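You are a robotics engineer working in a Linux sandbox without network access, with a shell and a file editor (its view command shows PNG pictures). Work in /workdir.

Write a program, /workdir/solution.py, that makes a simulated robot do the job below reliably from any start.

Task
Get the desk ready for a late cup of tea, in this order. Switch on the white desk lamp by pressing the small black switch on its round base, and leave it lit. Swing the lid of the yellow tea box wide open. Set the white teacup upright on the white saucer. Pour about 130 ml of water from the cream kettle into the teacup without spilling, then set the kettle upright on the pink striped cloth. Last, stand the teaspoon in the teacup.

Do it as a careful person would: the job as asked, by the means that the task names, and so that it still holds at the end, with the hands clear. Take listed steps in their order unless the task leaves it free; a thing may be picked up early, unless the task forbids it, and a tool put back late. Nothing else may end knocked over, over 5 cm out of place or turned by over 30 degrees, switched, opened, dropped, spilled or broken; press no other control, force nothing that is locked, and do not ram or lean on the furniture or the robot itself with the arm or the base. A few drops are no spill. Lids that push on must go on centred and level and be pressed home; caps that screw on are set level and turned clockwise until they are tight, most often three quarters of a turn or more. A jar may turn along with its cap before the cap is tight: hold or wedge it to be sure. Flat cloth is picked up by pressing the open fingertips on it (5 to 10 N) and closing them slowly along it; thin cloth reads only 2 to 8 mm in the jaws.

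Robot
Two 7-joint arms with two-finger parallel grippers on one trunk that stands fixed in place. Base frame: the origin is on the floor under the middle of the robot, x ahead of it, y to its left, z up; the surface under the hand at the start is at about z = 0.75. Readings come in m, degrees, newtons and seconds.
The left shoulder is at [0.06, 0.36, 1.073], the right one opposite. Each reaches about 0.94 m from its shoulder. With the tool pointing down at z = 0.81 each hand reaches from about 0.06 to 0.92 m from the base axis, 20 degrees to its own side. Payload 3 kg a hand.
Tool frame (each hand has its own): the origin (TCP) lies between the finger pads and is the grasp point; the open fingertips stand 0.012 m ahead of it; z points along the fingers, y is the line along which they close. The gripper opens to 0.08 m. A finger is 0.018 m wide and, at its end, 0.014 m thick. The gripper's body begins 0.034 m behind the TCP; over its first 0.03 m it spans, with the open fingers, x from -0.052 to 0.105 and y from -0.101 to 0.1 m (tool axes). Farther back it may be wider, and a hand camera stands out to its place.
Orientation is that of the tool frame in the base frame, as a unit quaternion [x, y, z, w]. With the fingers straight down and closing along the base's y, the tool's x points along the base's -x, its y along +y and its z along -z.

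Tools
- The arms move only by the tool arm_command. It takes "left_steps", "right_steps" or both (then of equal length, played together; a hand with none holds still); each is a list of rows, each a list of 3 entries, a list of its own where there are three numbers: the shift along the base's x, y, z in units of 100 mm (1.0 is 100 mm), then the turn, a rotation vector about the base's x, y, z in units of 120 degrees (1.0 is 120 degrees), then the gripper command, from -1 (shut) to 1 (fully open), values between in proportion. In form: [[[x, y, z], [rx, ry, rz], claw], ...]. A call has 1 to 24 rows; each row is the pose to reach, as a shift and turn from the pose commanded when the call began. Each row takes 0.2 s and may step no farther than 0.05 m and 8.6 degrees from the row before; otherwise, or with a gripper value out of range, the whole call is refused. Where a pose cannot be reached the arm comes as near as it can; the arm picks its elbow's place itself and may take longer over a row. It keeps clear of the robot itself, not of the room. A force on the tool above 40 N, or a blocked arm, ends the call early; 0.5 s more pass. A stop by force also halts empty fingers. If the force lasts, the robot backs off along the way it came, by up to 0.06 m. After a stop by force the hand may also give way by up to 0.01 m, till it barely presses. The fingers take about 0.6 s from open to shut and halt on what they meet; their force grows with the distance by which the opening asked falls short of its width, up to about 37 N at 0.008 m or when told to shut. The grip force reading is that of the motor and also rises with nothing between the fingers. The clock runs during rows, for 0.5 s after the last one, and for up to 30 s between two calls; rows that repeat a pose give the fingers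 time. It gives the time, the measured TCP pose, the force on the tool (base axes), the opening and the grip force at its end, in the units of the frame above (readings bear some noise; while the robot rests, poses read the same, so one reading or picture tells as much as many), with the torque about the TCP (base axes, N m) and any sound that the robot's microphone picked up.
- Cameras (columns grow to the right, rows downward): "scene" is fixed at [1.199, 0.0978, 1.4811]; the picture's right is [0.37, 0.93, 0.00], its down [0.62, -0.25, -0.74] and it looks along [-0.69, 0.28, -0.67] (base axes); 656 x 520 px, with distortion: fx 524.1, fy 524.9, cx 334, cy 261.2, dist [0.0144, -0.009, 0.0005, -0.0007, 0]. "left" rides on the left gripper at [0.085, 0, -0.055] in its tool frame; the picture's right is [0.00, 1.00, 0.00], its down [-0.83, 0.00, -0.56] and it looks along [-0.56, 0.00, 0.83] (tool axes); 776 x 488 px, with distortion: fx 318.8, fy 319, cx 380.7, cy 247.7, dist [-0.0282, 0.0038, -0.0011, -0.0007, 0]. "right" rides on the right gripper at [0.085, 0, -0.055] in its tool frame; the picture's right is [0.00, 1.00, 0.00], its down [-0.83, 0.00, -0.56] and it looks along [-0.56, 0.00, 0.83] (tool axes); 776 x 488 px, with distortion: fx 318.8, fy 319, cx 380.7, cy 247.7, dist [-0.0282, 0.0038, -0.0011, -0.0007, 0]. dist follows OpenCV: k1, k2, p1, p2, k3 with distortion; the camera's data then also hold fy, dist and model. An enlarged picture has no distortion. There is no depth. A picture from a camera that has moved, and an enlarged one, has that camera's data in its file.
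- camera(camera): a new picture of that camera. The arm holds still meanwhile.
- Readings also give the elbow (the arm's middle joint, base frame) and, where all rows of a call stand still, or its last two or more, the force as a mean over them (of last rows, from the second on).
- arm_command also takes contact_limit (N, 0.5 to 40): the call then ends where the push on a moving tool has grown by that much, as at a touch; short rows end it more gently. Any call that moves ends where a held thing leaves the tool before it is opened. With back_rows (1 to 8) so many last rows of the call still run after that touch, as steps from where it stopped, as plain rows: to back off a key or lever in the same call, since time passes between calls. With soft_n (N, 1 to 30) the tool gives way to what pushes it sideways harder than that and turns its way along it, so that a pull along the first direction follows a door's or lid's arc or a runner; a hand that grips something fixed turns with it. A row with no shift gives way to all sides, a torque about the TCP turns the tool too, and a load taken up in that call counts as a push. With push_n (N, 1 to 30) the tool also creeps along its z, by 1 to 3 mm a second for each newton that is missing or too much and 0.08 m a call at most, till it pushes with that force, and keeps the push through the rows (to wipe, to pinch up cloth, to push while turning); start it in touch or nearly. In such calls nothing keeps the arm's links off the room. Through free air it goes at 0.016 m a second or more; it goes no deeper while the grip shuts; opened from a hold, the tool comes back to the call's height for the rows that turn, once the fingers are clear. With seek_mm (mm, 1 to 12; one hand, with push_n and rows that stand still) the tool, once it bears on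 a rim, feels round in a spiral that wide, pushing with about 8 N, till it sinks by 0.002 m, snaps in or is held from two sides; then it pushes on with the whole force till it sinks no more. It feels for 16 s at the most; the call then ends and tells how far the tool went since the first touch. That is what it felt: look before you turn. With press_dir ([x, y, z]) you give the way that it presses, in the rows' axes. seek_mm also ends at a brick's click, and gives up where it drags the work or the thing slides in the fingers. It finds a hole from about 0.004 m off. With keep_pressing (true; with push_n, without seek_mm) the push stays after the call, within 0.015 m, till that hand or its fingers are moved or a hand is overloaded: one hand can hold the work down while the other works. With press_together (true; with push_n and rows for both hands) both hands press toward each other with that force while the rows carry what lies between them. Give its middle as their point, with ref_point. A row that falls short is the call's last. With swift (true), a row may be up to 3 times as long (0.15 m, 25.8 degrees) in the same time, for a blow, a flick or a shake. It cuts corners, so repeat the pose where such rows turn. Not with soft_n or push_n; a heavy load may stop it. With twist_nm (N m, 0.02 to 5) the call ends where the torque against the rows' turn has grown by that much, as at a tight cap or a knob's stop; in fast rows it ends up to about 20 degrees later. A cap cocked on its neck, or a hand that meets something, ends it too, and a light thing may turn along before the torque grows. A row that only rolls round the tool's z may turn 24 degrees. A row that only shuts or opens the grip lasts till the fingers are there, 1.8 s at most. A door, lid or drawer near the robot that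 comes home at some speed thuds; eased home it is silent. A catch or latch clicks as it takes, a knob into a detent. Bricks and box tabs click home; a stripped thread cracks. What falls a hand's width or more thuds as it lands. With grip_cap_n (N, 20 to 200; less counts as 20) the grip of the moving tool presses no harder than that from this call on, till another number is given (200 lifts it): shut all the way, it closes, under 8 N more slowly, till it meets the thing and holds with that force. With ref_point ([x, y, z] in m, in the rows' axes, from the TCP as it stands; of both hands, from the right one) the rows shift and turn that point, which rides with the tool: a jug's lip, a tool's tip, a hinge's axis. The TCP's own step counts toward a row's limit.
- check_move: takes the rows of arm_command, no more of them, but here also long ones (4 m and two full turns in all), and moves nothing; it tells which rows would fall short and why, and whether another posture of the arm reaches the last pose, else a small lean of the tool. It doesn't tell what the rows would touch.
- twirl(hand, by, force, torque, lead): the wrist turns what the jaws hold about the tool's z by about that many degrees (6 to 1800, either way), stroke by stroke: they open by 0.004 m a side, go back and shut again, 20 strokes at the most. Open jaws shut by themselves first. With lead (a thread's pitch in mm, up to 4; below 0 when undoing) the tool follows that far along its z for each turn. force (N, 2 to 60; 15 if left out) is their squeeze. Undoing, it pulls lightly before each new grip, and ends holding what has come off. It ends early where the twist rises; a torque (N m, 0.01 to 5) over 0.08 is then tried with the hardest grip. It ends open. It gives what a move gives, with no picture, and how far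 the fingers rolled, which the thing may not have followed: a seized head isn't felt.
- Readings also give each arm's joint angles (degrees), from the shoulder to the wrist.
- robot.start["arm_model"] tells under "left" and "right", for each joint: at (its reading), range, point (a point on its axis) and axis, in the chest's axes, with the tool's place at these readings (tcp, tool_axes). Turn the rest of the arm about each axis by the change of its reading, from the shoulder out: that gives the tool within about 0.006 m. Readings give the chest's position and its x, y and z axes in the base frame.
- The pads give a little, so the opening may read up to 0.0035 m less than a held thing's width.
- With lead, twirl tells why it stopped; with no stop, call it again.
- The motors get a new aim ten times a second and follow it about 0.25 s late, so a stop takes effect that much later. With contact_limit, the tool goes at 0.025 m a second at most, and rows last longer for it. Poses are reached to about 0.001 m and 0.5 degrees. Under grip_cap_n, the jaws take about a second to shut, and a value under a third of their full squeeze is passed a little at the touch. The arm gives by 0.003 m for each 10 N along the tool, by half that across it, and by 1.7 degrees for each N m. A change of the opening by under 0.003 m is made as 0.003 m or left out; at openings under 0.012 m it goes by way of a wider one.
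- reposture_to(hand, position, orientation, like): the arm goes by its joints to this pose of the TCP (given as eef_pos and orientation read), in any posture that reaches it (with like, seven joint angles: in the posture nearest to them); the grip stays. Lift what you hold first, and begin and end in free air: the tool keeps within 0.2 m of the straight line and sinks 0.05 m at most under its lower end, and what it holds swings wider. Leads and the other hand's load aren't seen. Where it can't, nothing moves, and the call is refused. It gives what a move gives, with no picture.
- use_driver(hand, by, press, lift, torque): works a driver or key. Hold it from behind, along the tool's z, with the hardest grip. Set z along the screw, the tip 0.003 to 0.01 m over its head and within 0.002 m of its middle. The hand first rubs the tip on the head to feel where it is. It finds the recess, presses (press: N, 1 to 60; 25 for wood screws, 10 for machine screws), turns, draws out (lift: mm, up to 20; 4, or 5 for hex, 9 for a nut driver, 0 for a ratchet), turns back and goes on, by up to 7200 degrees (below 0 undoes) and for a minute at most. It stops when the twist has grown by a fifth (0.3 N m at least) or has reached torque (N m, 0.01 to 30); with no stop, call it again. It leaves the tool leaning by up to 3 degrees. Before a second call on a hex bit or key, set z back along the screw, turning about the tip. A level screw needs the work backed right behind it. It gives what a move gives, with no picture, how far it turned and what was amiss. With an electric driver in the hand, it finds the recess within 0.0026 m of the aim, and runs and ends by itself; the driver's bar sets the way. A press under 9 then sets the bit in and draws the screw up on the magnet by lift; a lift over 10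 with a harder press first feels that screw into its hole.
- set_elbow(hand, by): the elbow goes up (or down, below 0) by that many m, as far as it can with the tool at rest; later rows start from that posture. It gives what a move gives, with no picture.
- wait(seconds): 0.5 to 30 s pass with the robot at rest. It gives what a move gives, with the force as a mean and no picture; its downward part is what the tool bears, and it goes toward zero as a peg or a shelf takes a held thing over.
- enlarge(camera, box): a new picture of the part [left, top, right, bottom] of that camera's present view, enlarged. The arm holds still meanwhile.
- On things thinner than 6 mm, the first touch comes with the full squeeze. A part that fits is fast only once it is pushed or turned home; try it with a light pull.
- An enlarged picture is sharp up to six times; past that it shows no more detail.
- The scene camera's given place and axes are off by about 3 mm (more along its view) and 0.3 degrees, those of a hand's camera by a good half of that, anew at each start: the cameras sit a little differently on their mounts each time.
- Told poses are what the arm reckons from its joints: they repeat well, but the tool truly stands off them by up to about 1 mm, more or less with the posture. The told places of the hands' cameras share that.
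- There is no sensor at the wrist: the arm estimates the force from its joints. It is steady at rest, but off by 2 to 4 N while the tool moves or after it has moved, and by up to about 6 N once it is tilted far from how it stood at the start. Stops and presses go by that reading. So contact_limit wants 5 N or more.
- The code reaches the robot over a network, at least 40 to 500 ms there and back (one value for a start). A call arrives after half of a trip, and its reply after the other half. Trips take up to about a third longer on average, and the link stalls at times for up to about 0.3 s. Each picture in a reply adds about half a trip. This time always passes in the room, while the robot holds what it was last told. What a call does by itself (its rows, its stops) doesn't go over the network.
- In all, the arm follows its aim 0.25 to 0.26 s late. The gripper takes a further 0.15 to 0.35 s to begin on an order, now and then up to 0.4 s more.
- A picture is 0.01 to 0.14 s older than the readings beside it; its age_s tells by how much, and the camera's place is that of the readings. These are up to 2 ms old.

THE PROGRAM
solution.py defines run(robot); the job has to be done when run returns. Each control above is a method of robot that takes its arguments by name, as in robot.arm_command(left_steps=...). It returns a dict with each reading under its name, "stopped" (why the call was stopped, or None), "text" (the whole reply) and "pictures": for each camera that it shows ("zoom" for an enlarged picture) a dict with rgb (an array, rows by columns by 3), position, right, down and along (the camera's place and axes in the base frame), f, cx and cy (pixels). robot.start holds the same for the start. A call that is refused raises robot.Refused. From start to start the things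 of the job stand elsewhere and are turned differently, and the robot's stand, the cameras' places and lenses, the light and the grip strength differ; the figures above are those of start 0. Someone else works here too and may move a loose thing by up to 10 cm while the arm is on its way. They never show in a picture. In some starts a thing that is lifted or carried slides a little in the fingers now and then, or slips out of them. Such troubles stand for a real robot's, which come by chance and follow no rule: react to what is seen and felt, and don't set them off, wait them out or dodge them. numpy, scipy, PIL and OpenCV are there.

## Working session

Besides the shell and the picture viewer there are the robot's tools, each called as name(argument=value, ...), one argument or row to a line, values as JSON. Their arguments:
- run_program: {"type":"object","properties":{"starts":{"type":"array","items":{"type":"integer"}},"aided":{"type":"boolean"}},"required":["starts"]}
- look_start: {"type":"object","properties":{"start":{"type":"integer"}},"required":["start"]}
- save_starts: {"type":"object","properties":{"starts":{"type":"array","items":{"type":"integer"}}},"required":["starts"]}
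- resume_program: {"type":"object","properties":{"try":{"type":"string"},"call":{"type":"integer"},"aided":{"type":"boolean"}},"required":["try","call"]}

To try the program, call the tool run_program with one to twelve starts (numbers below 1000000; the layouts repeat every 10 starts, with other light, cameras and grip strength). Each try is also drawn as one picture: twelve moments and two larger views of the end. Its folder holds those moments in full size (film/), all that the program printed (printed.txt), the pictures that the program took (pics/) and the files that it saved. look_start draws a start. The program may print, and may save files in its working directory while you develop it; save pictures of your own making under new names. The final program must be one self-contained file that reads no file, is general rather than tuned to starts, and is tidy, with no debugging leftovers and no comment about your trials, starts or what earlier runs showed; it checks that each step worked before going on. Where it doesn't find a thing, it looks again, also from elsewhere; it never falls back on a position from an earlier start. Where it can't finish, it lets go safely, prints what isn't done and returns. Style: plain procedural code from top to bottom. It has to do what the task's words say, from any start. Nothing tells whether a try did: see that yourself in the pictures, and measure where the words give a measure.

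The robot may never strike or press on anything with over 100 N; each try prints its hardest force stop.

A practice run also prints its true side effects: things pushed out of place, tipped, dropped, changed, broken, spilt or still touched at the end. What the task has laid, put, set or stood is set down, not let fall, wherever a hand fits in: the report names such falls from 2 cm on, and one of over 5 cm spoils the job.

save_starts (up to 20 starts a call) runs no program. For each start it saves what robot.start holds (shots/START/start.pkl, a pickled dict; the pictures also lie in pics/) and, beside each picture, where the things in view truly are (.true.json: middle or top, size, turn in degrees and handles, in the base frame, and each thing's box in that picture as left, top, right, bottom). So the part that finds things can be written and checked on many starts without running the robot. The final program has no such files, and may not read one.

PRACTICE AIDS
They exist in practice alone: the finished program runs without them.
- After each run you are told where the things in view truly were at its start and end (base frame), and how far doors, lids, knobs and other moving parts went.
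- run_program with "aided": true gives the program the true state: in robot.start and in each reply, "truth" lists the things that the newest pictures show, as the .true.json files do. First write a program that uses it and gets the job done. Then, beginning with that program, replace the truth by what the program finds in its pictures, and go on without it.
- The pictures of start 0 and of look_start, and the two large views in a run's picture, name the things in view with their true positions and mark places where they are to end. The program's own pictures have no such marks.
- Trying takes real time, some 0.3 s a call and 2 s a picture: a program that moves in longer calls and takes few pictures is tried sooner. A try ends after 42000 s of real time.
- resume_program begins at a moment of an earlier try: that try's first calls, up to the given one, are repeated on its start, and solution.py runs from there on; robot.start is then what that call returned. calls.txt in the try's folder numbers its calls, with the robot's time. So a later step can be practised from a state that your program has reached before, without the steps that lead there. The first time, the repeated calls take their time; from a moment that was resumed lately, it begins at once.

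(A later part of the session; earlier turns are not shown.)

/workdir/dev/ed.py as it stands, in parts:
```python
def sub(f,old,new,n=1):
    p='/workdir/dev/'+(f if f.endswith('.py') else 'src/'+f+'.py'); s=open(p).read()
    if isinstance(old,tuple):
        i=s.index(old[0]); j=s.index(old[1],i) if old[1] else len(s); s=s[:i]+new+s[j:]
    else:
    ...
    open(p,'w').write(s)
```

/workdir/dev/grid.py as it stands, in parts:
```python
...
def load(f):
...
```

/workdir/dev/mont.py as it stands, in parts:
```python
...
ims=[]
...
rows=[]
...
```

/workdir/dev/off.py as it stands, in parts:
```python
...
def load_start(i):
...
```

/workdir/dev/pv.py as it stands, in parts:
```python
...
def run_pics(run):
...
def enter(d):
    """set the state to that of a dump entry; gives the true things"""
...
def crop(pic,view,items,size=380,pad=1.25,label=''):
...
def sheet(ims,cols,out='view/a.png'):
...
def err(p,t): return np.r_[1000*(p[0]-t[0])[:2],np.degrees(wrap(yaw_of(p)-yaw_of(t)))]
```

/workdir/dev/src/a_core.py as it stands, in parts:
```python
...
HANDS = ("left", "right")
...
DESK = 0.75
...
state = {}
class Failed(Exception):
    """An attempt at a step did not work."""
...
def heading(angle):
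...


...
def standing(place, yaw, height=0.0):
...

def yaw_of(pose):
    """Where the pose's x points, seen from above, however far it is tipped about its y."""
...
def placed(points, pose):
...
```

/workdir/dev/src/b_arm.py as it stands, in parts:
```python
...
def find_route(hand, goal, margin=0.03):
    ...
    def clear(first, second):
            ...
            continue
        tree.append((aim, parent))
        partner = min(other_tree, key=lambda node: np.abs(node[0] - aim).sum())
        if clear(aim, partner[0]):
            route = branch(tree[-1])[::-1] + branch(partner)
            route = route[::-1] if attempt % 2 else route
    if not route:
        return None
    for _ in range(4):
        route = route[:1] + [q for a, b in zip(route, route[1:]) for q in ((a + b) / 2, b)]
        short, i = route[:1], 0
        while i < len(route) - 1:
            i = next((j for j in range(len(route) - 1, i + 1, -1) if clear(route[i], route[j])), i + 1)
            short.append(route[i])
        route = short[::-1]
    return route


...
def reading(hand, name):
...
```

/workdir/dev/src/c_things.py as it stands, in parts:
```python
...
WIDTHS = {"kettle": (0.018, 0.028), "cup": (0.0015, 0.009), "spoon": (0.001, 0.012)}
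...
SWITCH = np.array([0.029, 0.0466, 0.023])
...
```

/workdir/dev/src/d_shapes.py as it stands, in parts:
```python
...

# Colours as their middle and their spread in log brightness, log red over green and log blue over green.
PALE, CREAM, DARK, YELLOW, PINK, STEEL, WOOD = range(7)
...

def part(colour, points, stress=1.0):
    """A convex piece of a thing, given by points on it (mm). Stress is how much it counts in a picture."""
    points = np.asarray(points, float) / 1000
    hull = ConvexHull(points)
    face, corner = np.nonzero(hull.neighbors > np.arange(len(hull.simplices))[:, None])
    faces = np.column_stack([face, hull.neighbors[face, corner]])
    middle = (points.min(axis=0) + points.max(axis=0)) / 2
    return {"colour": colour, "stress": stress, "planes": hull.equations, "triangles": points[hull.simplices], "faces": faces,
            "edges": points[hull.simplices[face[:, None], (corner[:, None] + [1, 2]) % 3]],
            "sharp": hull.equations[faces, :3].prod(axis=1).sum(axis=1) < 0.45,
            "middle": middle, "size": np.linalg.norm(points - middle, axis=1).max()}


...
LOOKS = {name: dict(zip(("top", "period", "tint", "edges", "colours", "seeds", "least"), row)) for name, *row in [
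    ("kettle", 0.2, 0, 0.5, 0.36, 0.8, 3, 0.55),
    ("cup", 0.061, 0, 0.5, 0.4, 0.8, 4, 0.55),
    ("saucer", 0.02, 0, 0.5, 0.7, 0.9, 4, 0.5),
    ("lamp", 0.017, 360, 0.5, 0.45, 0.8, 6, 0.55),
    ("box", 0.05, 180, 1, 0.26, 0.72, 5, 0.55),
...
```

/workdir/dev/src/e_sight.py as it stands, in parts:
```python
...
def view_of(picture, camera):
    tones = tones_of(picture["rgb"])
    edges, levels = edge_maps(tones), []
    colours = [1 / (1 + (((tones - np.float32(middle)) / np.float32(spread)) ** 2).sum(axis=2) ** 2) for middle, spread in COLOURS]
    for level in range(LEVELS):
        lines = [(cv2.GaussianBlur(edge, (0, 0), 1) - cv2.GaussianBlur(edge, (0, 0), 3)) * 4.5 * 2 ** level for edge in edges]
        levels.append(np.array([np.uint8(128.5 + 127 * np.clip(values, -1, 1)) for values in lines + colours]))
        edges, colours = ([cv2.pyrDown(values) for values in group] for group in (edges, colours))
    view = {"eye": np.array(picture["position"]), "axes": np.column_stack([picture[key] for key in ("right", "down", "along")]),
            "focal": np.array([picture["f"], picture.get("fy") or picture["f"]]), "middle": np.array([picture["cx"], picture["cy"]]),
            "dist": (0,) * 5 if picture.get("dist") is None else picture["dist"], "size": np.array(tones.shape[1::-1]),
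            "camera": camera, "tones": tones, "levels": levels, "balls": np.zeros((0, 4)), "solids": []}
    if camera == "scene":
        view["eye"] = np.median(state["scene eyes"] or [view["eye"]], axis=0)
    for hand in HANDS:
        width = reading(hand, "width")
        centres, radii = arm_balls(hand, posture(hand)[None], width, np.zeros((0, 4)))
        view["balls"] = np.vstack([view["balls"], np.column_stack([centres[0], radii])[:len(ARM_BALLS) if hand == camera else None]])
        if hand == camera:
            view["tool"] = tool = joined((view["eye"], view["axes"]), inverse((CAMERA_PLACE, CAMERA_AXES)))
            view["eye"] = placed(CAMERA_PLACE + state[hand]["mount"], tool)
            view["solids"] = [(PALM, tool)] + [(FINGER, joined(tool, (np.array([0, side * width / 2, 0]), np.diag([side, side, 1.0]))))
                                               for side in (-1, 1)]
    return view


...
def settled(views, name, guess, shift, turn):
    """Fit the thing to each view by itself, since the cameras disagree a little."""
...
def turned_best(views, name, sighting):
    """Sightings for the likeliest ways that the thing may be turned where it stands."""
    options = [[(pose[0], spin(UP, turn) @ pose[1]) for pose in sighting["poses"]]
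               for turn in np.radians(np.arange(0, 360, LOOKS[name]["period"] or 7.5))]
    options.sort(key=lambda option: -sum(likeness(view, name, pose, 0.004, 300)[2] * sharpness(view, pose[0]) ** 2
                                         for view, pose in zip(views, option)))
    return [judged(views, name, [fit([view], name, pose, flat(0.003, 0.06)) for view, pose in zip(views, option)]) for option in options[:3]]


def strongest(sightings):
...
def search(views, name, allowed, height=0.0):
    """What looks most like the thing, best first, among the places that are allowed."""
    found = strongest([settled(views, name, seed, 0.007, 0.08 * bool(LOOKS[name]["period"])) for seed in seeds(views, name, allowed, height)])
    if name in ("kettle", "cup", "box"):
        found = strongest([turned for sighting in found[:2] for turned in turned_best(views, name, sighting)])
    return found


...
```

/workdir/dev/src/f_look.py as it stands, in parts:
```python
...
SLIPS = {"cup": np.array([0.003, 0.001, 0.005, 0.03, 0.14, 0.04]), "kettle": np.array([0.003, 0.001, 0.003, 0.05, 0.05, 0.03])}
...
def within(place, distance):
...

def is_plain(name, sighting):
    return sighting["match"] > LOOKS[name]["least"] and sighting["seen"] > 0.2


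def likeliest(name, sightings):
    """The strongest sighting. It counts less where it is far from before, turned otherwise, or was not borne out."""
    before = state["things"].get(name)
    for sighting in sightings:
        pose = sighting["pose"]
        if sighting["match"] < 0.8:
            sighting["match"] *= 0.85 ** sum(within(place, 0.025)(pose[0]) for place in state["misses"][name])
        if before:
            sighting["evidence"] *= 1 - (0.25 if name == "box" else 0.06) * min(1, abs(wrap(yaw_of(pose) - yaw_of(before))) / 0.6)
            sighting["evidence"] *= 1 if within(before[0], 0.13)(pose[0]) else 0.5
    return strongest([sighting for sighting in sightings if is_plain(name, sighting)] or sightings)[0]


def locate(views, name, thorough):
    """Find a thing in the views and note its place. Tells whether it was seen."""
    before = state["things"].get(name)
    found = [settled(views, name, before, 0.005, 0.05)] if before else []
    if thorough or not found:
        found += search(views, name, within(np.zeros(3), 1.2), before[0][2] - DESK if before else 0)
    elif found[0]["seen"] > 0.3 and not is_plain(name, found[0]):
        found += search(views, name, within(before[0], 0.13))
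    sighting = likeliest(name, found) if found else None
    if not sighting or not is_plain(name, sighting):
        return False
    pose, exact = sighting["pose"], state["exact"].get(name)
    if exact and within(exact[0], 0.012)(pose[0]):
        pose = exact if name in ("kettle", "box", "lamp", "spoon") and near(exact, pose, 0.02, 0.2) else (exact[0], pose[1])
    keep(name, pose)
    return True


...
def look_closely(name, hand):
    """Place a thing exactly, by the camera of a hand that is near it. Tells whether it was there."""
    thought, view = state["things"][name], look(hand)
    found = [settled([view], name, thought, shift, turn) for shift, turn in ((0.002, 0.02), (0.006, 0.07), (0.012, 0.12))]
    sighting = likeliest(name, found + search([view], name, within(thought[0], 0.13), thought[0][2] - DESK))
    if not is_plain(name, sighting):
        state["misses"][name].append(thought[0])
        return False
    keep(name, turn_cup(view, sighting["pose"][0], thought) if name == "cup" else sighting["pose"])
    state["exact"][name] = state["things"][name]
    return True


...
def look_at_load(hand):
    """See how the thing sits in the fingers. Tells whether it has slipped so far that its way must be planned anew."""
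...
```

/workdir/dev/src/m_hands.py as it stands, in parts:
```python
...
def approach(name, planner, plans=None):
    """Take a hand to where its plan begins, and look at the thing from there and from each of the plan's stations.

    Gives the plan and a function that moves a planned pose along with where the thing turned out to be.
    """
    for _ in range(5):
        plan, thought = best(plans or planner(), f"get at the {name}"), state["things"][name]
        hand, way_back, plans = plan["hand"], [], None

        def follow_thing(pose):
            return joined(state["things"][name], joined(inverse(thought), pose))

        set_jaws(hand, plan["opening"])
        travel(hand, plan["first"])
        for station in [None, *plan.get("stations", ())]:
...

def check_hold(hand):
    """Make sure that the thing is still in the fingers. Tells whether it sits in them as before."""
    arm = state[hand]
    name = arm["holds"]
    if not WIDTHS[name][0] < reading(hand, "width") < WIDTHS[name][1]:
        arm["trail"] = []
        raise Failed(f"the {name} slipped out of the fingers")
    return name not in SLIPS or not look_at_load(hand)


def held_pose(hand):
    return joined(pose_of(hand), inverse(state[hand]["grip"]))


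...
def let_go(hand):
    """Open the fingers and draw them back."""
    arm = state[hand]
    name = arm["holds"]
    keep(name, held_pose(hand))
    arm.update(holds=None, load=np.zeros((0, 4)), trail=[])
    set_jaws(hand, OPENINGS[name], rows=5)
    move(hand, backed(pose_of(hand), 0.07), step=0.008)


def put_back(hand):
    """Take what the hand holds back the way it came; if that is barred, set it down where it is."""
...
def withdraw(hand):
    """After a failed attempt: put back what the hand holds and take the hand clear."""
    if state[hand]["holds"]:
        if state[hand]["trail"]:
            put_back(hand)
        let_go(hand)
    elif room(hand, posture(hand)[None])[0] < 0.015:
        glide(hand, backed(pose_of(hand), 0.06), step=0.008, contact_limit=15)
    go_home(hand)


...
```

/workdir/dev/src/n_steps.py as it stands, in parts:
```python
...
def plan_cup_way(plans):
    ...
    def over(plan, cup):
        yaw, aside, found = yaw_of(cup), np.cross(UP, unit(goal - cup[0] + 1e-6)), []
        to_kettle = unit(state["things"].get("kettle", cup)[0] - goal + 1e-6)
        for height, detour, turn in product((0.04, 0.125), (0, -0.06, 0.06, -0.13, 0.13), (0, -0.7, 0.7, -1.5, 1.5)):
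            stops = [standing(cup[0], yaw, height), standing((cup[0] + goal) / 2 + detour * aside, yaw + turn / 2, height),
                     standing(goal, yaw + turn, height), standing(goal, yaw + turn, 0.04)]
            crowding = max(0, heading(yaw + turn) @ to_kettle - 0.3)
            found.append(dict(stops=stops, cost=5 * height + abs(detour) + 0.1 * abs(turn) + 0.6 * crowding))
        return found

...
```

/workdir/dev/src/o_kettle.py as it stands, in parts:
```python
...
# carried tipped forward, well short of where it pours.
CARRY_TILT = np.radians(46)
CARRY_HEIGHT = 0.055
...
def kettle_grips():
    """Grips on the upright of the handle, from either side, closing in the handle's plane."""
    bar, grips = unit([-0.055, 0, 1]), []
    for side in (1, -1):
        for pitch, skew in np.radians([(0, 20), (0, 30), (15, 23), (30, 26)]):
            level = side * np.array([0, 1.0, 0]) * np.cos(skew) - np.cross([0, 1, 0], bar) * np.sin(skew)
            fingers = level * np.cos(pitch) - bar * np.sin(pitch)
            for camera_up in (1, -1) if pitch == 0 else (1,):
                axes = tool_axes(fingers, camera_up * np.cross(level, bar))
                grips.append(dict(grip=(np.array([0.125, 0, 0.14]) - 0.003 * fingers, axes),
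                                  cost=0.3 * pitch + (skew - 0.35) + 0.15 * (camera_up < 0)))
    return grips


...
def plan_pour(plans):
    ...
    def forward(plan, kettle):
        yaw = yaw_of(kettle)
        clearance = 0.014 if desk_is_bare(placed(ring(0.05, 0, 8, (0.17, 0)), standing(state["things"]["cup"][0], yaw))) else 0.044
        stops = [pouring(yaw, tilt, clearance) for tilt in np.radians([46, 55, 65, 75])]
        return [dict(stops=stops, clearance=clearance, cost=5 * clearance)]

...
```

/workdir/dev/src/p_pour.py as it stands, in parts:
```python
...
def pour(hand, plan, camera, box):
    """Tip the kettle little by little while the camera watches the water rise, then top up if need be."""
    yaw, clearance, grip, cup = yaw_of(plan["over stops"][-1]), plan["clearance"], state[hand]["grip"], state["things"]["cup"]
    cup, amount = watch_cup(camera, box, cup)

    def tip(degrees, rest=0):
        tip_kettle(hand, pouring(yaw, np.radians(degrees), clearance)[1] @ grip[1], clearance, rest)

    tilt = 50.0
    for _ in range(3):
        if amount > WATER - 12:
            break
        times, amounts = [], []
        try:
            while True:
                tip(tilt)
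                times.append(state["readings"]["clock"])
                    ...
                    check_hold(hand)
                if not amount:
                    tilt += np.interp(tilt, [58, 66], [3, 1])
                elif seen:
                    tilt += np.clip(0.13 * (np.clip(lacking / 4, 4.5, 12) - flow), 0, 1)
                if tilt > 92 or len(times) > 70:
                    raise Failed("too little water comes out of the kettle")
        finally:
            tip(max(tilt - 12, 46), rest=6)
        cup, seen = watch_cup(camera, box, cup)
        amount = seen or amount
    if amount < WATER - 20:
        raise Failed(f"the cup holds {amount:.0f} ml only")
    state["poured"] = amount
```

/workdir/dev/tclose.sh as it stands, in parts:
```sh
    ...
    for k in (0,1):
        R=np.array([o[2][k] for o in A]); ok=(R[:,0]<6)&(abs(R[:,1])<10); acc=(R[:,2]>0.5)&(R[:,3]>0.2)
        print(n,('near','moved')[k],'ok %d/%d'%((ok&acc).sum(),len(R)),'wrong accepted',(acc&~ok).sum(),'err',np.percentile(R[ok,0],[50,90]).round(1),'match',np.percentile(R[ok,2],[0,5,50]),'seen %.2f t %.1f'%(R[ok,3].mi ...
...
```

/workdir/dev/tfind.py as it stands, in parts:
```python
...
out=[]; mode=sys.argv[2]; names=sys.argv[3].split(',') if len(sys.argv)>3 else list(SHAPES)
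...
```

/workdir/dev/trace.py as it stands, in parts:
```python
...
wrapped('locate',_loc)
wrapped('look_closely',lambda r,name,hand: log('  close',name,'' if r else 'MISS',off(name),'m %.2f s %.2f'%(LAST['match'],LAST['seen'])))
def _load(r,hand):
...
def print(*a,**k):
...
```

```bash
cd /workdir; cp -r dev/src dev/old/src_032; cat dev/ed.py; cat > /tmp/e.py <<'E'
exec(open('/workdir/dev/ed.py').read())
sub('d_shapes',('# Colours as their middle','def part('),'''# Colours as their middle and their spread in log brightness, in warmth, which the lamp changes
# much, and in the tint from green to purple, which stays.
COLOUR_AXES = np.float32([[1, 0, 0], [0, 0.8, 0.6], [0, -0.6, 0.8]])
PALE, CREAM, DARK, YELLOW, PINK, STEEL, WOOD = range(7)
COLOURS = [((5.05, -0.02, 0), (0.95, 0.43, 0.12)), ((4.95, 0.03, -0.05), (0.9, 0.3, 0.11)), ((3.8, -0.06, 0.01), (0.95, 0.42, 0.22)),
           ((4.6, 0.75, -0.85), (1.5, 0.5, 0.42)), ((5.0, 0.1, 0.36), (0.9, 0.27, 0.18)), ((4.9, -0.05, -0.01), (1.5, 0.29, 0.17)),
           ((4.8, 0.48, -0.3), (1.2, 0.55, 0.25))]


''')
sub('e_sight','''    colours = [1 / (1 + (((tones - np.float32''','''    hues = tones @ COLOUR_AXES
    colours = [1 / (1 + (((hues - np.float32''')
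sub('f_look','def likeliest(name, sightings):\n    """The strongest sighting. It counts less where it is far from before, turned otherwise, or was not borne out."""','def likeliest(name, sightings, misses=()):\n    """The strongest sighting. It counts less where it is far from before, turned otherwise, or was missed from close by."""')
sub('f_look','for place in state["misses"][name])','for place in misses)')
sub('f_look','sighting = likeliest(name, found) if found else None','sighting = likeliest(name, found, state["misses"][name]) if found else None')
sub('f_look','''    if not is_plain(name, sighting):
        state["misses"][name].append(thought[0])
        return False
''','''    as_thought = within(thought[0], 0.015)(sighting["pose"][0])
    if not is_plain(name, sighting, 0.75 if as_thought else 1):
        state["misses"][name].append(thought[0])
        return False
    state["misses"][name].clear()
''')
sub('f_look','''def is_plain(name, sighting):
    return sighting["match"] > LOOKS[name]["least"] and''','''def is_plain(name, sighting, strictness=1.0):
    return sighting["match"] > strictness * LOOKS[name]["least"] and''')
E
python3 /tmp/e.py; sed -n 1,14p dev/src/d_shapes.py; cat dev/off.py | head -30; cat dev/tfind.py
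```

```text
def sub(f,old,new,n=1):
    p='/workdir/dev/'+(f if f.endswith('.py') else 'src/'+f+'.py'); s=open(p).read()
    if isinstance(old,tuple):
        i=s.index(old[0]); j=s.index(old[1],i) if old[1] else len(s); s=s[:i]+new+s[j:]
    else:
        assert s.count(old)==n,(f,old,s.count(old)); s=s.replace(old,new)
    open(p,'w').write(s)


# ---------------------------------------------------------------- how the things look

# Colours as their middle and their spread in log brightness, in warmth, which the lamp changes
# much, and in the tint from green to purple, which stays.
COLOUR_AXES = np.float32([[1, 0, 0], [0, 0.8, 0.6], [0, -0.6, 0.8]])
PALE, CREAM, DARK, YELLOW, PINK, STEEL, WOOD = range(7)
COLOURS = [((5.05, -0.02, 0), (0.95, 0.43, 0.12)), ((4.95, 0.03, -0.05), (0.9, 0.3, 0.11)), ((3.8, -0.06, 0.01), (0.95, 0.42, 0.22)),
           ((4.6, 0.75, -0.85), (1.5, 0.5, 0.42)), ((5.0, 0.1, 0.36), (0.9, 0.27, 0.18)), ((4.9, -0.05, -0.01), (1.5, 0.29, 0.17)),
           ((4.8, 0.48, -0.3), (1.2, 0.55, 0.25))]


def part(colour, points, stress=1.0):
import sys; sys.path.insert(0,"/workdir/dev")
import pickle,json,glob,os
for f in sorted(glob.glob('/workdir/dev/src/[a-y]_*.py'))+['/workdir/dev/truth.py']: exec(compile(open(f).read(),f,'exec'))
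np.set_printoptions(precision=3,suppress=True,linewidth=200)
class Refused(Exception): pass
class Fake:
    Refused=Refused
    def __init__(s,i):
        s.start=pickle.load(open(f'/workdir/shots/{i}/start.pkl','rb')); s.start['truth']=[t for c in ('scene','left','right') for t in json.load(open(f'/workdir/shots/{i}/pics/000_{c}.true.json'))['things']]
def load_start(i):
    state.clear(); TR.clear(); r=Fake(i); begin_true(r); return r
def put(hand,q):
    R=dict(state['readings']); p,a=tool_pose(hand,q); R[hand+'_joint angles']=np.degrees(q); R[hand+'_eef_pos']=p; R[hand+'_orientation']=Rotation.from_matrix(a).as_quat(); state['readings']=R
def fake_travel(hand,goal):
    route=find_route(hand,goal) or find_route(hand,goal,0.012)
    if not route: print('   NO ROUTE',hand)
    put(hand,goal); return route
_extend=extend
def verbose():
    global extend
    def extend(plans,leg,options,count=30,**kw):
        out=_extend(plans,leg,options,count,**kw); print('      ',leg,len(plans),'->',len(out),'best ease %.2f'%max([p['ease'] for p in out] or [0]),'(in %.2f)'%max([p['ease'] for p in plans] or [0])); return out
def why(hand,q,opening=None,load=None,gone=()):
    c,r=arm_balls(hand,q[None],opening,load); c=c[0]; out=[]
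    for n,cy in obstacles().items():
        if n in gone: continue
        g=np.array([cylinder_gap(c[9:],*y)-r[9:] for y in cy]); k=np.unravel_index(g.argmin(),g.shape)
        if g.min()<0.03: out.append((n,int(k[0]),int(k[1])+9,round(float(g.min())*1000)))
    return out,'lim',int(np.degrees(limit_room(hand,q))),'low',int(1000*(c[9:,2]-r[9:]-DESK).min())
def trace(p,leg,q,pose,**kw):
exec(open('/workdir/dev/pv.py').read())
out=[]; mode=sys.argv[2]; names=sys.argv[3].split(',') if len(sys.argv)>3 else list(SHAPES)
for run in (RUNS if mode!='start' else list(range(30,60)))[int(sys.argv[1])::2]:
    if mode=='start':
        r=load_start(run); T=dict(state['things']); SHAPES['box']=box_shape(0); V=[view_of(r.start['pictures'][c],c) for c in ('scene','left','right')]
    else:
        load_start(int(run.split('start')[1])); L=run_pics(run)[:3]; V=[]
        for d,p in L: T=enter(d); V.append(view_of(load(p),d['cam']))
        if mode=='scene': V=V[:1]
    state['things']={}
    for n in list(SHAPES)[:7]:
        if n not in T: continue
        if n in names:
            t0=time.time(); F=search(V,n,lambda p:p[...,0]>0); out.append((run,n,[(err(f['pose'],T[n]),f['match'],f['seen'],f['evidence']) for f in F],time.time()-t0,{k:err(v,T[n])[:2] for k,v in T.items()}))
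        state['things'][n]=T[n]
pickle.dump(out,open('/tmp/o%s.pkl'%sys.argv[1],'wb'))
```

```bash
cd /workdir; cat > dev/tclose.py <<'E'
exec(open('/workdir/dev/pv.py').read())
out=[]; rng=np.random.default_rng(int(sys.argv[1])); names=sys.argv[2].split(',')
runs=[r.split('/')[3] for r in sorted(glob.glob('/workdir/runs/0%s_start*/dump.pkl'%(sys.argv[3] if len(sys.argv)>3 else '3[02]')))]
LAST={}; _l=likeliest
def likeliest(*a):
    r=_l(*a); LAST.update(r); return r
for run in runs[int(sys.argv[1])::2]:
    r=load_start(int(run.split('start')[1])); cnt={}
    for d,p in run_pics(run):
        n=d['tag'][13:]
        if not d['tag'].startswith('look_closely') or n not in names: continue
        cnt[n]=cnt.get(n,0)+1
        if cnt[n]>5: continue
        T=enter(d); g={'kettle':[.125,0,0],'lamp':SWITCH,'spoon':[-.024,0,0]}.get(n,[0,0,0])
        if d['truth'].get({'cup':'teacup'}.get(n,''),{}).get('tilt',0)>5 or np.linalg.norm(d['things'][n][0]-T[n][0])>0.03: continue
        for h in HANDS: state[h]['mount']=d['arms'][h]['mount']
        v=view_of(load(p),d['cam']); look=lambda c:v; res=[]
        for dist,turn in ((0.009,0.1),(rng.uniform(0.04,0.1),0.1)):
            state['things'][n]=standing(T[n][0]+dist*heading(rng.uniform(0,7)),yaw_of(T[n])+rng.uniform(-turn,turn)*(0.4 if n in('kettle','lamp') else 1),T[n][0][2]-DESK)
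            t0=time.time(); acc=look_closely(n,d['cam']); f=state['things'][n] if acc else LAST['pose']
            res.append((np.hypot(*(placed(g,f)-placed(g,T[n]))[:2])*1000,err(f,T[n])[2]*(n!='saucer'),LAST['match'],LAST['seen'],time.time()-t0,acc))
        out.append((p.split('runs/')[1].replace('/pics',''),n,np.array(res)))
pickle.dump(out,open('/tmp/o%s.pkl'%sys.argv[1],'wb'))
E
sed -i 's/acc=(R\[:,2\]>0.5)&(R\[:,3\]>0.2)/acc=R[:,5]>0/; s/abs(R\[:,1\])<10/abs(R[:,1])<15/' dev/tclose.sh; time bash dev/tclose.sh cup,kettle,spoon,saucer
```

```text
cup near ok 64/67 wrong accepted 0 err [2.6 3.6] match [0.73 0.87 1.1 ] seen 0.70 t 1.0
       start34/123_left [ 9.   -2.12  0.    0.  ]
       start33/129_left [ 8.99 -3.53  0.    0.  ]
       start33/184_left [9.  1.6 0.  0. ]
cup moved ok 64/67 wrong accepted 0 err [2.7 3.6] match [0.73 0.84 1.1 ] seen 0.70 t 1.0
saucer near ok 36/36 wrong accepted 0 err [1.1 1.7] match [0.87 0.89 0.99] seen 0.51 t 0.4
saucer moved ok 36/36 wrong accepted 0 err [1.1 1.7] match [0.84 0.89 0.98] seen 0.51 t 0.4
kettle near ok 77/77 wrong accepted 0 err [2.2 3.4] match [0.7  0.73 0.89] seen 0.59 t 0.8
kettle moved ok 41/77 wrong accepted 2 err [2.5 3.4] match [0.25 0.67 0.88] seen 0.62 t 0.7
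       start33/100_right [  2.07 -13.73   0.25   0.86]
       start33/155_right [2.78 8.51 0.39 0.67]
       start37/104_left [12.65  5.4   0.74  0.75]
       start41/094_left [ 253.55 -171.47    0.67    0.57]
spoon near ok 46/46 wrong accepted 0 err [1.6 3.2] match [0.69 0.87 1.14] seen 0.50 t 1.0
spoon moved ok 45/46 wrong accepted 1 err [1.8 3.3] match [0.69 0.79 1.13] seen 0.50 t 0.9
       start44/242_right [6.62 0.45 0.77 0.54]
real	3m34.973s
user	6m29.065s
sys	0m1.111s
```

```bash
cd /workdir; time bash dev/tfind.sh start 2>&1 | cut -c1-260
```

```text
kettle 26/30 err [3. 4.] yaw [0. 4.] match [0.91 1.01 1.23] seen 1.02 false [0.11 0.22 0.33] t 2.0
     high false: []
    BAD 54 [-20. 116. 166.] [0.06 0.49 0.01] true: []
    BAD 37 [ 447.  -13. -178.] [0.13 1.9  0.02] true: []
    BAD 47 [-42. 581.  60.] [0.02 0.96 0.03] true: []
    BAD 57 [ 77. 569. -13.] [0.12 0.33 0.01] true: []
cup 26/30 err [3. 7.] yaw [1. 9.] match [1.01 1.03 1.15] seen 0.52 false [0.22 0.29 0.43] t 2.3
     high false: []
    BAD 44 [ -0.   2. -78.] [0.98 1.5  0.25] true: []
    BAD 56 [   3.   -3. -105.] [1.26 1.21 0.27] true: []
    BAD 39 [ 681. -228.  -10.] [0.23 0.91 0.06] true: []
    BAD 55 [ 274.   65. -151.] [0.29 2.62 0.23] true: []
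saucer 30/30 err [2. 6.] yaw [ 90. 180.] match [1.03 1.04 1.08] seen 1.09 false [0.28 0.36 0.76] t 0.8
     high false: [('33', 0.76, 0.3, (17, 'kettle'))]
lamp 29/30 err [3. 9.] yaw [1. 1.] match [0.94 1.09 1.23] seen 0.99 false [0.6  0.7  0.79] t 1.5
     high false: [('36', 0.63, 1.5, (106, 'lamp')), ('50', 0.66, 1.9, (51, 'lamp')), ('52', 0.64, 1.5, (66, 'lamp')), ('54', 0.62, 2.0, (93, 'lamp')), ('54', 0.62, 1.9, (67, 'lamp')), ('58', 0.64, 2.0, (110, 'lamp')), ('58', 0.75, 1.5, (63, 'lamp')), ('58', 0.
    BAD 56 [-89.  40. 127.] [0.58 1.81 0.34] true: [array([0.39, 1.5 , 0.31])]
box 30/30 err [3. 5.] yaw [0. 1.] match [0.99 1.11 1.26] seen 1.15 false [0.   0.03 0.08] t 1.3
     high false: []
cloth 30/30 err [3. 8.] yaw [90. 91.] match [0.67 0.83 1.06] seen 0.89 false [0.   0.15 0.46] t 0.8
     high false: []
spoon 30/30 err [3. 7.] yaw [0. 1.] match [0.51 0.68 0.9 ] seen 1.55 false [0.5  0.69 0.78] t 2.4
     high false: [('44', 0.69, 1.2, (134, 'lamp')), ('46', 0.78, 1.1, (143, 'lamp')), ('52', 0.72, 1.3, (132, 'lamp')), ('54', 0.63, 1.5, (134, 'lamp')), ('37', 0.64, 1.1, (135, 'lamp')), ('41', 0.69, 0.9, (130, 'lamp')), ('49', 0.64, 0.7, (136, 'lamp')), ('53
real	2m57.512s
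user	5m41.171s
sys	0m0.986s
```

```bash
cd /workdir; mv dev/src dev/src_new; cp -r dev/old/src_032 dev/src; bash dev/tfind.sh start lamp,spoon,cloth 2>&1 | cut -c1-200; rm -r dev/src; mv dev/src_new dev/src; cat > /tmp/t.py <<'E'
exec(open('/workdir/dev/pv.py').read())
r=load_start(56); T=dict(state['things']); ims=[]
for c in ('scene','left','right'):
    p=r.start['pictures'][c]; v=view_of(p,c); s=settled([v],'lamp',T['lamp'],0.005,0.05); print(c,s['match'],s['seen'])
    if s['seen']>0.05: ims.append(crop(p,v,[('lamp',s['poses'][0])],pad=2))
sheet(ims,3)
E
python3 /tmp/t.py
```

```text
lamp 29/30 err [2. 9.] yaw [1. 2.] match [0.91 1.07 1.23] seen 0.98 false [0.58 0.72 0.78] t 1.5
     high false: [('36', 0.74, 1.2, (54, 'lamp')), ('36', 0.63, 1.5, (106, 'lamp')), ('50', 0.62, 1.9, (51, 'lamp')), ('50', 0.62, 1.8, (60, 'lamp')), ('58', 0.64, 1.9, (98, 'lamp')), ('58', 0.72, 1.5
    BAD 56 [-90.  39. 128.] [0.53 1.81 0.31] true: [array([0.35, 1.5 , 0.32])]
cloth 30/30 err [3. 8.] yaw [90. 91.] match [0.67 0.83 1.06] seen 0.89 false [0.   0.14 0.41] t 0.9
     high false: []
spoon 30/30 err [3. 6.] yaw [0. 1.] match [0.62 0.66 0.87] seen 1.55 false [0.46 0.66 0.76] t 2.4
     high false: [('44', 0.65, 1.2, (134, 'lamp')), ('46', 0.76, 1.1, (143, 'lamp')), ('52', 0.66, 1.3, (131, 'lamp')), ('41', 0.65, 0.9, (130, 'lamp')), ('53', 0.7, 1.4, (134, 'lamp')), ('55', 0.66, 
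scene 1.1907835291080417 0.8386932171700824
left 1.2223707885570907 0.6332989180302946
right 1.147262252595784 0.06697704392048978
```

View /workdir/view/a.png

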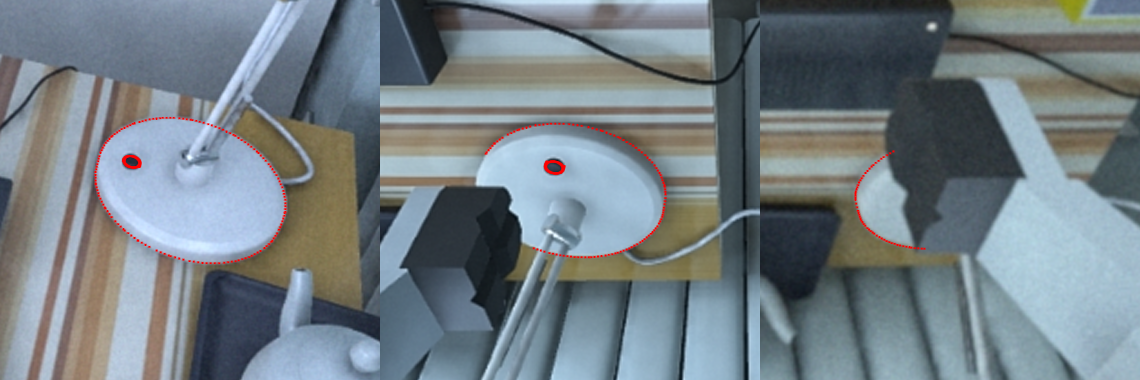

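```bash
cd /workdir; for n in lamp box; do grep -h "close $n" runs/03[02]_start*/log.txt | sed 's/.* m //' | awk '{print $1}' | sort -n | head -5 | tr '\n' ' '; echo; done
cat > /tmp/e.py <<'E'
exec(open('/workdir/dev/ed.py').read())
sub('e_sight','LOOKS[name]["period"] or 7.5))]','LOOKS[name]["period"] % 360 or 7.5))]')
sub('e_sight','''    if name in ("kettle", "cup", "box"):
        found = strongest([turned for sighting in found[:2] for''','''    if name in ("kettle", "cup", "box", "lamp"):
        found = strongest([turned for sighting in found[:4 if name == "lamp" else 2] for''')
sub('d_shapes','("lamp", 0.017, 360, 0.5, 0.45, 0.8, 6, 0.55)','("lamp", 0.017, 360, 0.5, 0.45, 0.8, 6, 0.7)')
# kettle grip
sub('o_kettle','CARRY_TILT = np.radians(46)','CARRY_TILT = np.radians(50)')
sub('o_kettle','''    """Grips on the upright of the handle, from either side, closing in the handle's plane."""''','''    """Grips on the upright of the handle, well below its bend, from either side, closing in the handle's plane."""''')
sub('o_kettle','np.array([0.125, 0, 0.14]) - 0.003 * fingers','np.array([0.125, 0, 0.13]) - 0.002 * fingers')
sub('o_kettle','for tilt in np.radians([46, 55, 65, 75])]','for tilt in np.linspace(CARRY_TILT, np.radians(75), 4)]')
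sub('p_pour','tilt = 50.0','tilt = 53.0')
sub('p_pour','tip(max(tilt - 12, 46), rest=6)','tip(max(tilt - 12, np.degrees(CARRY_TILT)), rest=6)')
sub('m_hands',('def check_hold(hand):','def held_pose'),'''def is_pinched(hand):
    least, most = WIDTHS[state[hand]["holds"]]
    return least < reading(hand, "width") < most


def check_hold(hand):
    """Make sure that the thing is still between the pads. Tells whether it sits there as before."""
    name = state[hand]["holds"]
    if not is_pinched(hand):
        raise Failed(f"the {name} slipped off the pads")
    return name not in SLIPS or not look_at_load(hand)


''')
sub('m_hands','''    if state[hand]["holds"]:
        if state[hand]["trail"]:
            put_back(hand)
        let_go(hand)''','''    if state[hand]["holds"]:
        # A kettle that has slid off the pads may still hang behind them, which its weight tells.
        if is_pinched(hand) or (state[hand]["holds"] == "kettle" and reading(hand, "force")[2] < -5):
            put_back(hand)
        let_go(hand)''')
sub('m_hands','arm.update(holds=None, load=np.zeros((0, 4)), trail=[])','arm.update(holds=None, load=np.zeros((0, 4)))')
sub('m_hands','for _ in range(5):\n        plan, thought','for _ in range(4):\n        plan, thought')
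E
python3 /tmp/e.py; bash dev/tfind.sh start lamp | cut -c1-200; cat dev/plans.py | head -40
```

```text
1.07 1.13 1.28 1.36 1.41 
0.86 0.89 1.12 1.28 1.30 
lamp 30/30 err [ 2. 10.] yaw [1. 2.] match [0.96 1.11 1.24] seen 0.99 false [0.61 0.7  0.8 ] t 4.2
     high false: [('36', 0.63, 1.5, (107, 'lamp')), ('36', 0.62, 1.5, (106, 'lamp')), ('36', 0.63, 1.5, (98, 'lamp')), ('36', 0.63, 1.5, (97, 'lamp')), ('50', 0.66, 1.9, (51, 'lamp')), ('50', 0.65, 1.
exec(open('/workdir/dev/off.py').read())
travel=fake_travel
frame_cup=lambda camera:[0,0,1,1]
def show(tag,f):
    t=time.time(); P=f(); t=time.time()-t
    if not P: print('  ',tag,'NONE %.1fs'%t); return
    p=P[0]; print('  ',tag,p['hand'],'ease %.2f cost %.2f n=%d %.1fs'%(p['ease'],p['cost'],len(P),t),'nudge %.0f'%np.degrees(yaw_of(p.get('nudge',UNMOVED))),'route',len(find_route(p['hand'],p['first']) or [])); return p
def eased(tag,planner,name,shifter,wanted):
    p=show(tag,planner); e=p['ease'] if p else 0
    if e<wanted:
        q=show('   shift',lambda:shifter(e))
        if q: state['things'][name]=q['shift stops'][-1]; print('       to',state['things'][name][0],np.degrees(yaw_of(state['things'][name])).round(),'top',max(s[0][2] for s in q['shift stops'])); p=show('   then '+tag,planner)
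    return p
def whole():
    for h in HANDS: go_home(h)
    T=state['things']
    show('lamp',plan_lamp); eased('lid',plan_lid,'cup',plan_cup_shift,0.05); state['lid open']=True; p=show('cup',lambda: plan_cup_way(plan_cup_grasp()))
    if not p: return
    state['free spots'].append(T['cup'][0]); T['cup']=p['on stops'][-1]
    p=eased('kettle',plan_kettle,'kettle',plan_kettle_turn,0.45)
    if not p: return
    print('      yaws',[int(np.degrees(yaw_of(p[k+' stops'][-1]))) for k in ('lift','over','rest')])
    h=p['hand']; way=[joined(T['kettle'],p['grip'])]+[w for leg in ('lift','over') for w in p[leg]]; put(h,p['first']); q=follow(h,p['first'][None],[[pose_of(h),*p['in'],*way[1:]]])[0][0,-1]
    put(h,q); state[h].update(holds='kettle',grip=p['grip'],load=load_of('kettle',p['grip']),opening=0); t=time.time(); o=other_hand(h)
    try: c=post_watcher(h,p)[0]
    except Failed as e: c='FAILED'
    d=(placed(CAMERA_PLACE,pose_of(o)) if c==o else state['scene eye'])-T['cup'][0]
    print('      watcher',c,'dist %.2f el %.0f az %.0f %.1fs'%(np.linalg.norm(d),np.degrees(np.arcsin(unit(d)[2])),np.degrees(wrap(bearing(d)-yaw_of(p['over stops'][-1]))),time.time()-t))
    go_home(o); state[h].update(holds=None,load=np.zeros((0,4))); put(h,state[h]['home'])
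    state['free spots'].append(T['kettle'][0]); T['kettle']=p['land stops'][-1]
    eased('spoon',plan_spoon,'spoon',plan_spoon_shift,0.25)
if __name__=='__main__':
  for i in map(int,sys.argv[1:]):
    load_start(i); print(i); whole()
```

```bash
cd /workdir; export OMP_NUM_THREADS=1; (python3 dev/plans.py 0 1 2 3 4 > /tmp/p0.txt & python3 dev/plans.py 5 6 7 8 9 > /tmp/p1.txt; wait); cat /tmp/p0.txt /tmp/p1.txt | grep -v "lamp\|  cup\| lid" | cut -c1-110
```

```text
0
   kettle left ease 1.00 cost 1.00 n=21 3.0s nudge 0 route 3
      yaws [121, -79, -79]
      watcher right dist 0.66 el 40 az -81 0.6s
   spoon left ease 0.19 cost 0.90 n=25 0.7s nudge -20 route 3
      shift left ease 0.72 cost 0.44 n=30 4.7s nudge 0 route 3
       to [0.389 0.141 0.75 ] 59.0 top 0.84
      then spoon left ease 1.00 cost 0.46 n=51 3.9s nudge 0 route 2
1
   kettle NONE 0.4s
      shift left ease 1.00 cost 0.20 n=21 4.8s nudge 0 route 2
       to [ 0.39  -0.369  0.75 ] 142.0 top 0.75
      then kettle right ease 0.91 cost 0.66 n=29 5.4s nudge 0 route 3
      yaws [167, 167, 127]
      watcher left dist 0.66 el 40 az -87 0.5s
   spoon right ease 0.78 cost 0.85 n=22 3.8s nudge -20 route 3
2
   kettle right ease 0.78 cost 0.74 n=29 5.5s nudge 0 route 2
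      yaws [-25, -125, -125]
      watcher left dist 0.30 el 40 az -135 1.0s
   spoon right ease 0.98 cost 0.88 n=27 2.6s nudge -20 route 2
3
   kettle right ease 0.74 cost 0.75 n=16 6.0s nudge 0 route 2
      yaws [0, 140, 140]
      watcher scene dist 1.07 el 63 az 152 0.0s
   spoon NONE 0.3s
      shift right ease 0.30 cost 0.61 n=18 31.5s nudge 0 route 2
       to [ 0.328 -0.159  0.75 ] -58.0 top 0.84
      then spoon right ease 0.72 cost 0.55 n=26 4.5s nudge 0 route 2
4
   kettle right ease 0.06 cost 0.91 n=29 5.3s nudge 0 route 2
      shift left ease 1.00 cost 0.09 n=59 6.8s nudge 0 route 2
       to [ 0.316 -0.3    0.75 ] 56.0 top 0.75
      then kettle right ease 1.00 cost 0.76 n=29 6.0s nudge 0 route 2
      yaws [81, 141, 121]
      watcher scene dist 1.05 el 59 az 155 0.0s
   spoon right ease 0.95 cost 1.21 n=20 3.6s nudge -36 route 2
5
   kettle left ease 0.76 cost 0.83 n=29 3.3s nudge 0 route 3
      yaws [20, -140, 160]
      watcher scene dist 1.03 el 54 az 144 0.0s
   spoon left ease 0.71 cost 0.47 n=29 3.6s nudge 0 route 3
6
   kettle right ease 0.78 cost 0.80 n=30 6.2s nudge 0 route 2
      yaws [-25, -145, -124]
      watcher left dist 0.30 el 40 az -135 0.7s
   spoon right ease 0.79 cost 0.45 n=20 3.3s nudge 0 route 3
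7
   kettle NONE 0.3s
      shift left ease 1.00 cost 0.15 n=16 10.1s nudge 0 route 2
       to [ 0.353 -0.333  0.75 ] 144.0 top 0.75
      then kettle right ease 1.00 cost 0.37 n=29 5.8s nudge 0 route 2
      yaws [144, 144, 144]
      watcher scene dist 1.04 el 60 az 169 0.0s
   spoon right ease 0.75 cost 0.41 n=25 3.4s nudge 0 route 2
8
   kettle right ease 1.00 cost 0.57 n=30 6.9s nudge 0 route 3
      yaws [80, 140, 140]
      watcher scene dist 0.98 el 54 az -151 0.0s
   spoon right ease 1.00 cost 0.40 n=26 3.7s nudge 0 route 2
9
   kettle right ease 0.78 cost 0.60 n=29 7.1s nudge 0 route 2
      yaws [-25, -105, -105]
      watcher scene dist 1.32 el 49 az 173 0.0s
   spoon right ease 0.09 cost 1.21 n=25 1.0s nudge -36 route 2
      shift right ease 0.54 cost 0.99 n=22 2.1s nudge -20 route 2
       to [ 0.36 -0.29  0.75] -5.0 top 0.84
      then spoon left ease 0.96 cost 0.74 n=17 1.2s nudge 0 route 2
```

```bash
cd /workdir; ims=""; for i in 41 44 45 48 43 46 49 42; do f=$(ls runs/032_start$i/pics/*zoom.png | tail -2 | head -1); ims="$ims $f"; grep -h variant runs/032_start$i/log.txt; done; python3 dev/mont.py view/a.png 4 480 $ims
```

```text
[16/102] variant False 0.008
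[18/103] variant False 0.024
[21/95] variant False 0.024
[51/134] variant False 0.024
[19/101] variant True 0.016
[19/92] variant True 0.016
[18/86] variant True 0.016
[21/94] variant True 0.016
```

View /workdir/view/a.png

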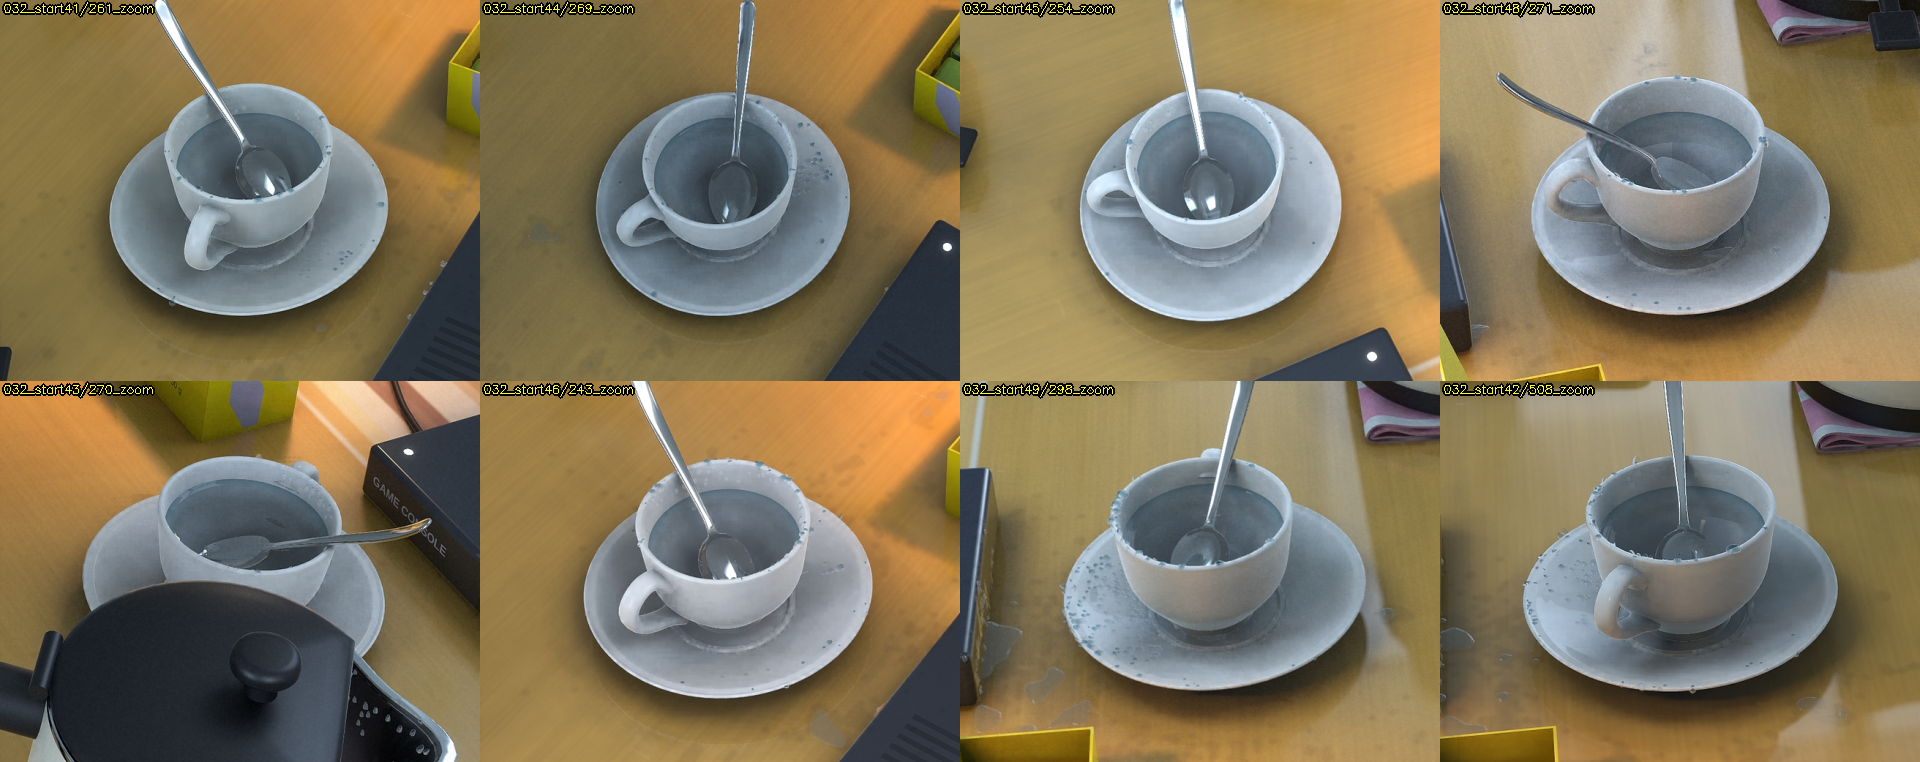

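```bash
cd /workdir; grep -h -E "HOLD|calib end|FINAL" runs/032_start4[2369]/log.txt | sed 's/^\[[0-9/]*\] *//; s/[0-9.]*:-//g; s/00\//\//g'; grep -h "POUR 0" runs/032_start4[1458]/log.txt | sed 's/^\[[0-9/]*\] *//'
```

```text
HOLD 76.3 14.4/69.0 14.1/103.1 14.0/111.3 14.1/113.0 13.9/118.2 14.1/119.8
HOLD 77.7 13.6/131.2 13.5/132.6 13.4/138.1 13.4/141.9 13.5/151.9
calib end 147.9643365102593
FINAL ml 157
HOLD 77.3 12.1/71.6 12.0/83.5 11.8/104.8 11.8/111.0 11.7/115.8 11.7/119.6
HOLD 78.7 12.7/148.7 12.8/151.2
calib end 158.25133640500866
FINAL ml 167
HOLD 74.3 11.5/28.8 11.3/43.9 11.2/61.1 11.2/66.7 11.2/67.0 11.0/72.1
HOLD 76.5 11.5/98.5 11.2/113.0 11.3/114.1 11.3/118.5 11.2/130.4 11.2/130.0
calib end 130.42533211845836
FINAL ml 136
HOLD 76.3 13.0/29.9 12.9/22.5 12.9/39.2 12.8/29.8 12.9/31.6 12.8/35.1
HOLD 78.5 13.3/49.9 13.1/85.4 13.1/94.9 13.0/98.7 12.9/105.9 12.9/102.2
HOLD 79.9 13.2/121.0 13.1/133.1 13.1/140.4 13.2/143.1 13.1/144.8 13.1/150.7
calib end 150.85692043964417
FINAL ml 157
POUR 0:0.0/0 0:0.0/0 6:49.8/0 8:52.4/0 10:56.5/0 11:59.8/0 13:61.8/0 14:64.6/0 16:65.2/0 18:66.7/0 19:67.7/0 21:68.5/0 23:69.6/0 25:70.2/0 26:71.4/0 28:72.2/0 30:73.3/13 31:74.3/26 33:74.9/49 34:74.9/68 36:74.5/87 38:74.8/92 39:75.0/99 41:75.0/103 42:75.7/107 43:75.6/112 45:75.6/119 46:75.8/126 49:64.2/128
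POUR 0:0.0/0 0:0.0/0 4:49.8/0 5:53.2/0 7:56.0/0 8:58.9/0 9:61.8/0 10:64.2/0 12:65.5/0 13:66.1/0 14:67.5/0 16:68.5/0 17:68.8/0 19:69.7/0 20:70.7/0 21:72.1/0 23:73.0/0 24:74.1/26 25:74.4/22 26:75.1/23 29:71.5/25 30:72.5/28 31:73.7/31 32:74.4/37 34:75.0/63 35:74.9/65 37:75.3/76 38:75.9/78 40:75.9/100 41:76.1/110 42:76.1/124 45:64.2/125
POUR 0:0.0/0 0:0.0/0 4:49.6/0 6:52.9/0 8:56.6/0 9:59.4/0 10:62.1/0 11:64.4/0 13:65.6/0 14:67.0/0 15:67.8/0 16:68.9/0 18:69.6/0 19:70.9/0 20:71.7/0 22:72.5/0 23:73.7/9 25:74.6/19 26:75.6/43 27:75.6/62 29:75.3/84 30:74.9/102 31:75.0/95 32:75.1/102 33:76.3/109 35:76.6/117 36:76.2/135 38:64.7/134
POUR 0:0.0/0 0:0.0/0 7:49.7/0 9:52.9/0 11:56.8/0 13:59.2/0 14:62.5/0 16:64.8/0 18:66.3/0 19:67.5/0 22:68.9/0 23:69.7/0 25:70.4/0 27:71.8/0 28:72.7/0 29:73.4/40 32:71.9/26 33:73.0/40 35:74.0/57 36:74.0/72 38:74.3/88 40:74.5/107 42:74.2/112 43:74.0/114 45:74.3/116 46:75.0/127 49:62.9/125
```

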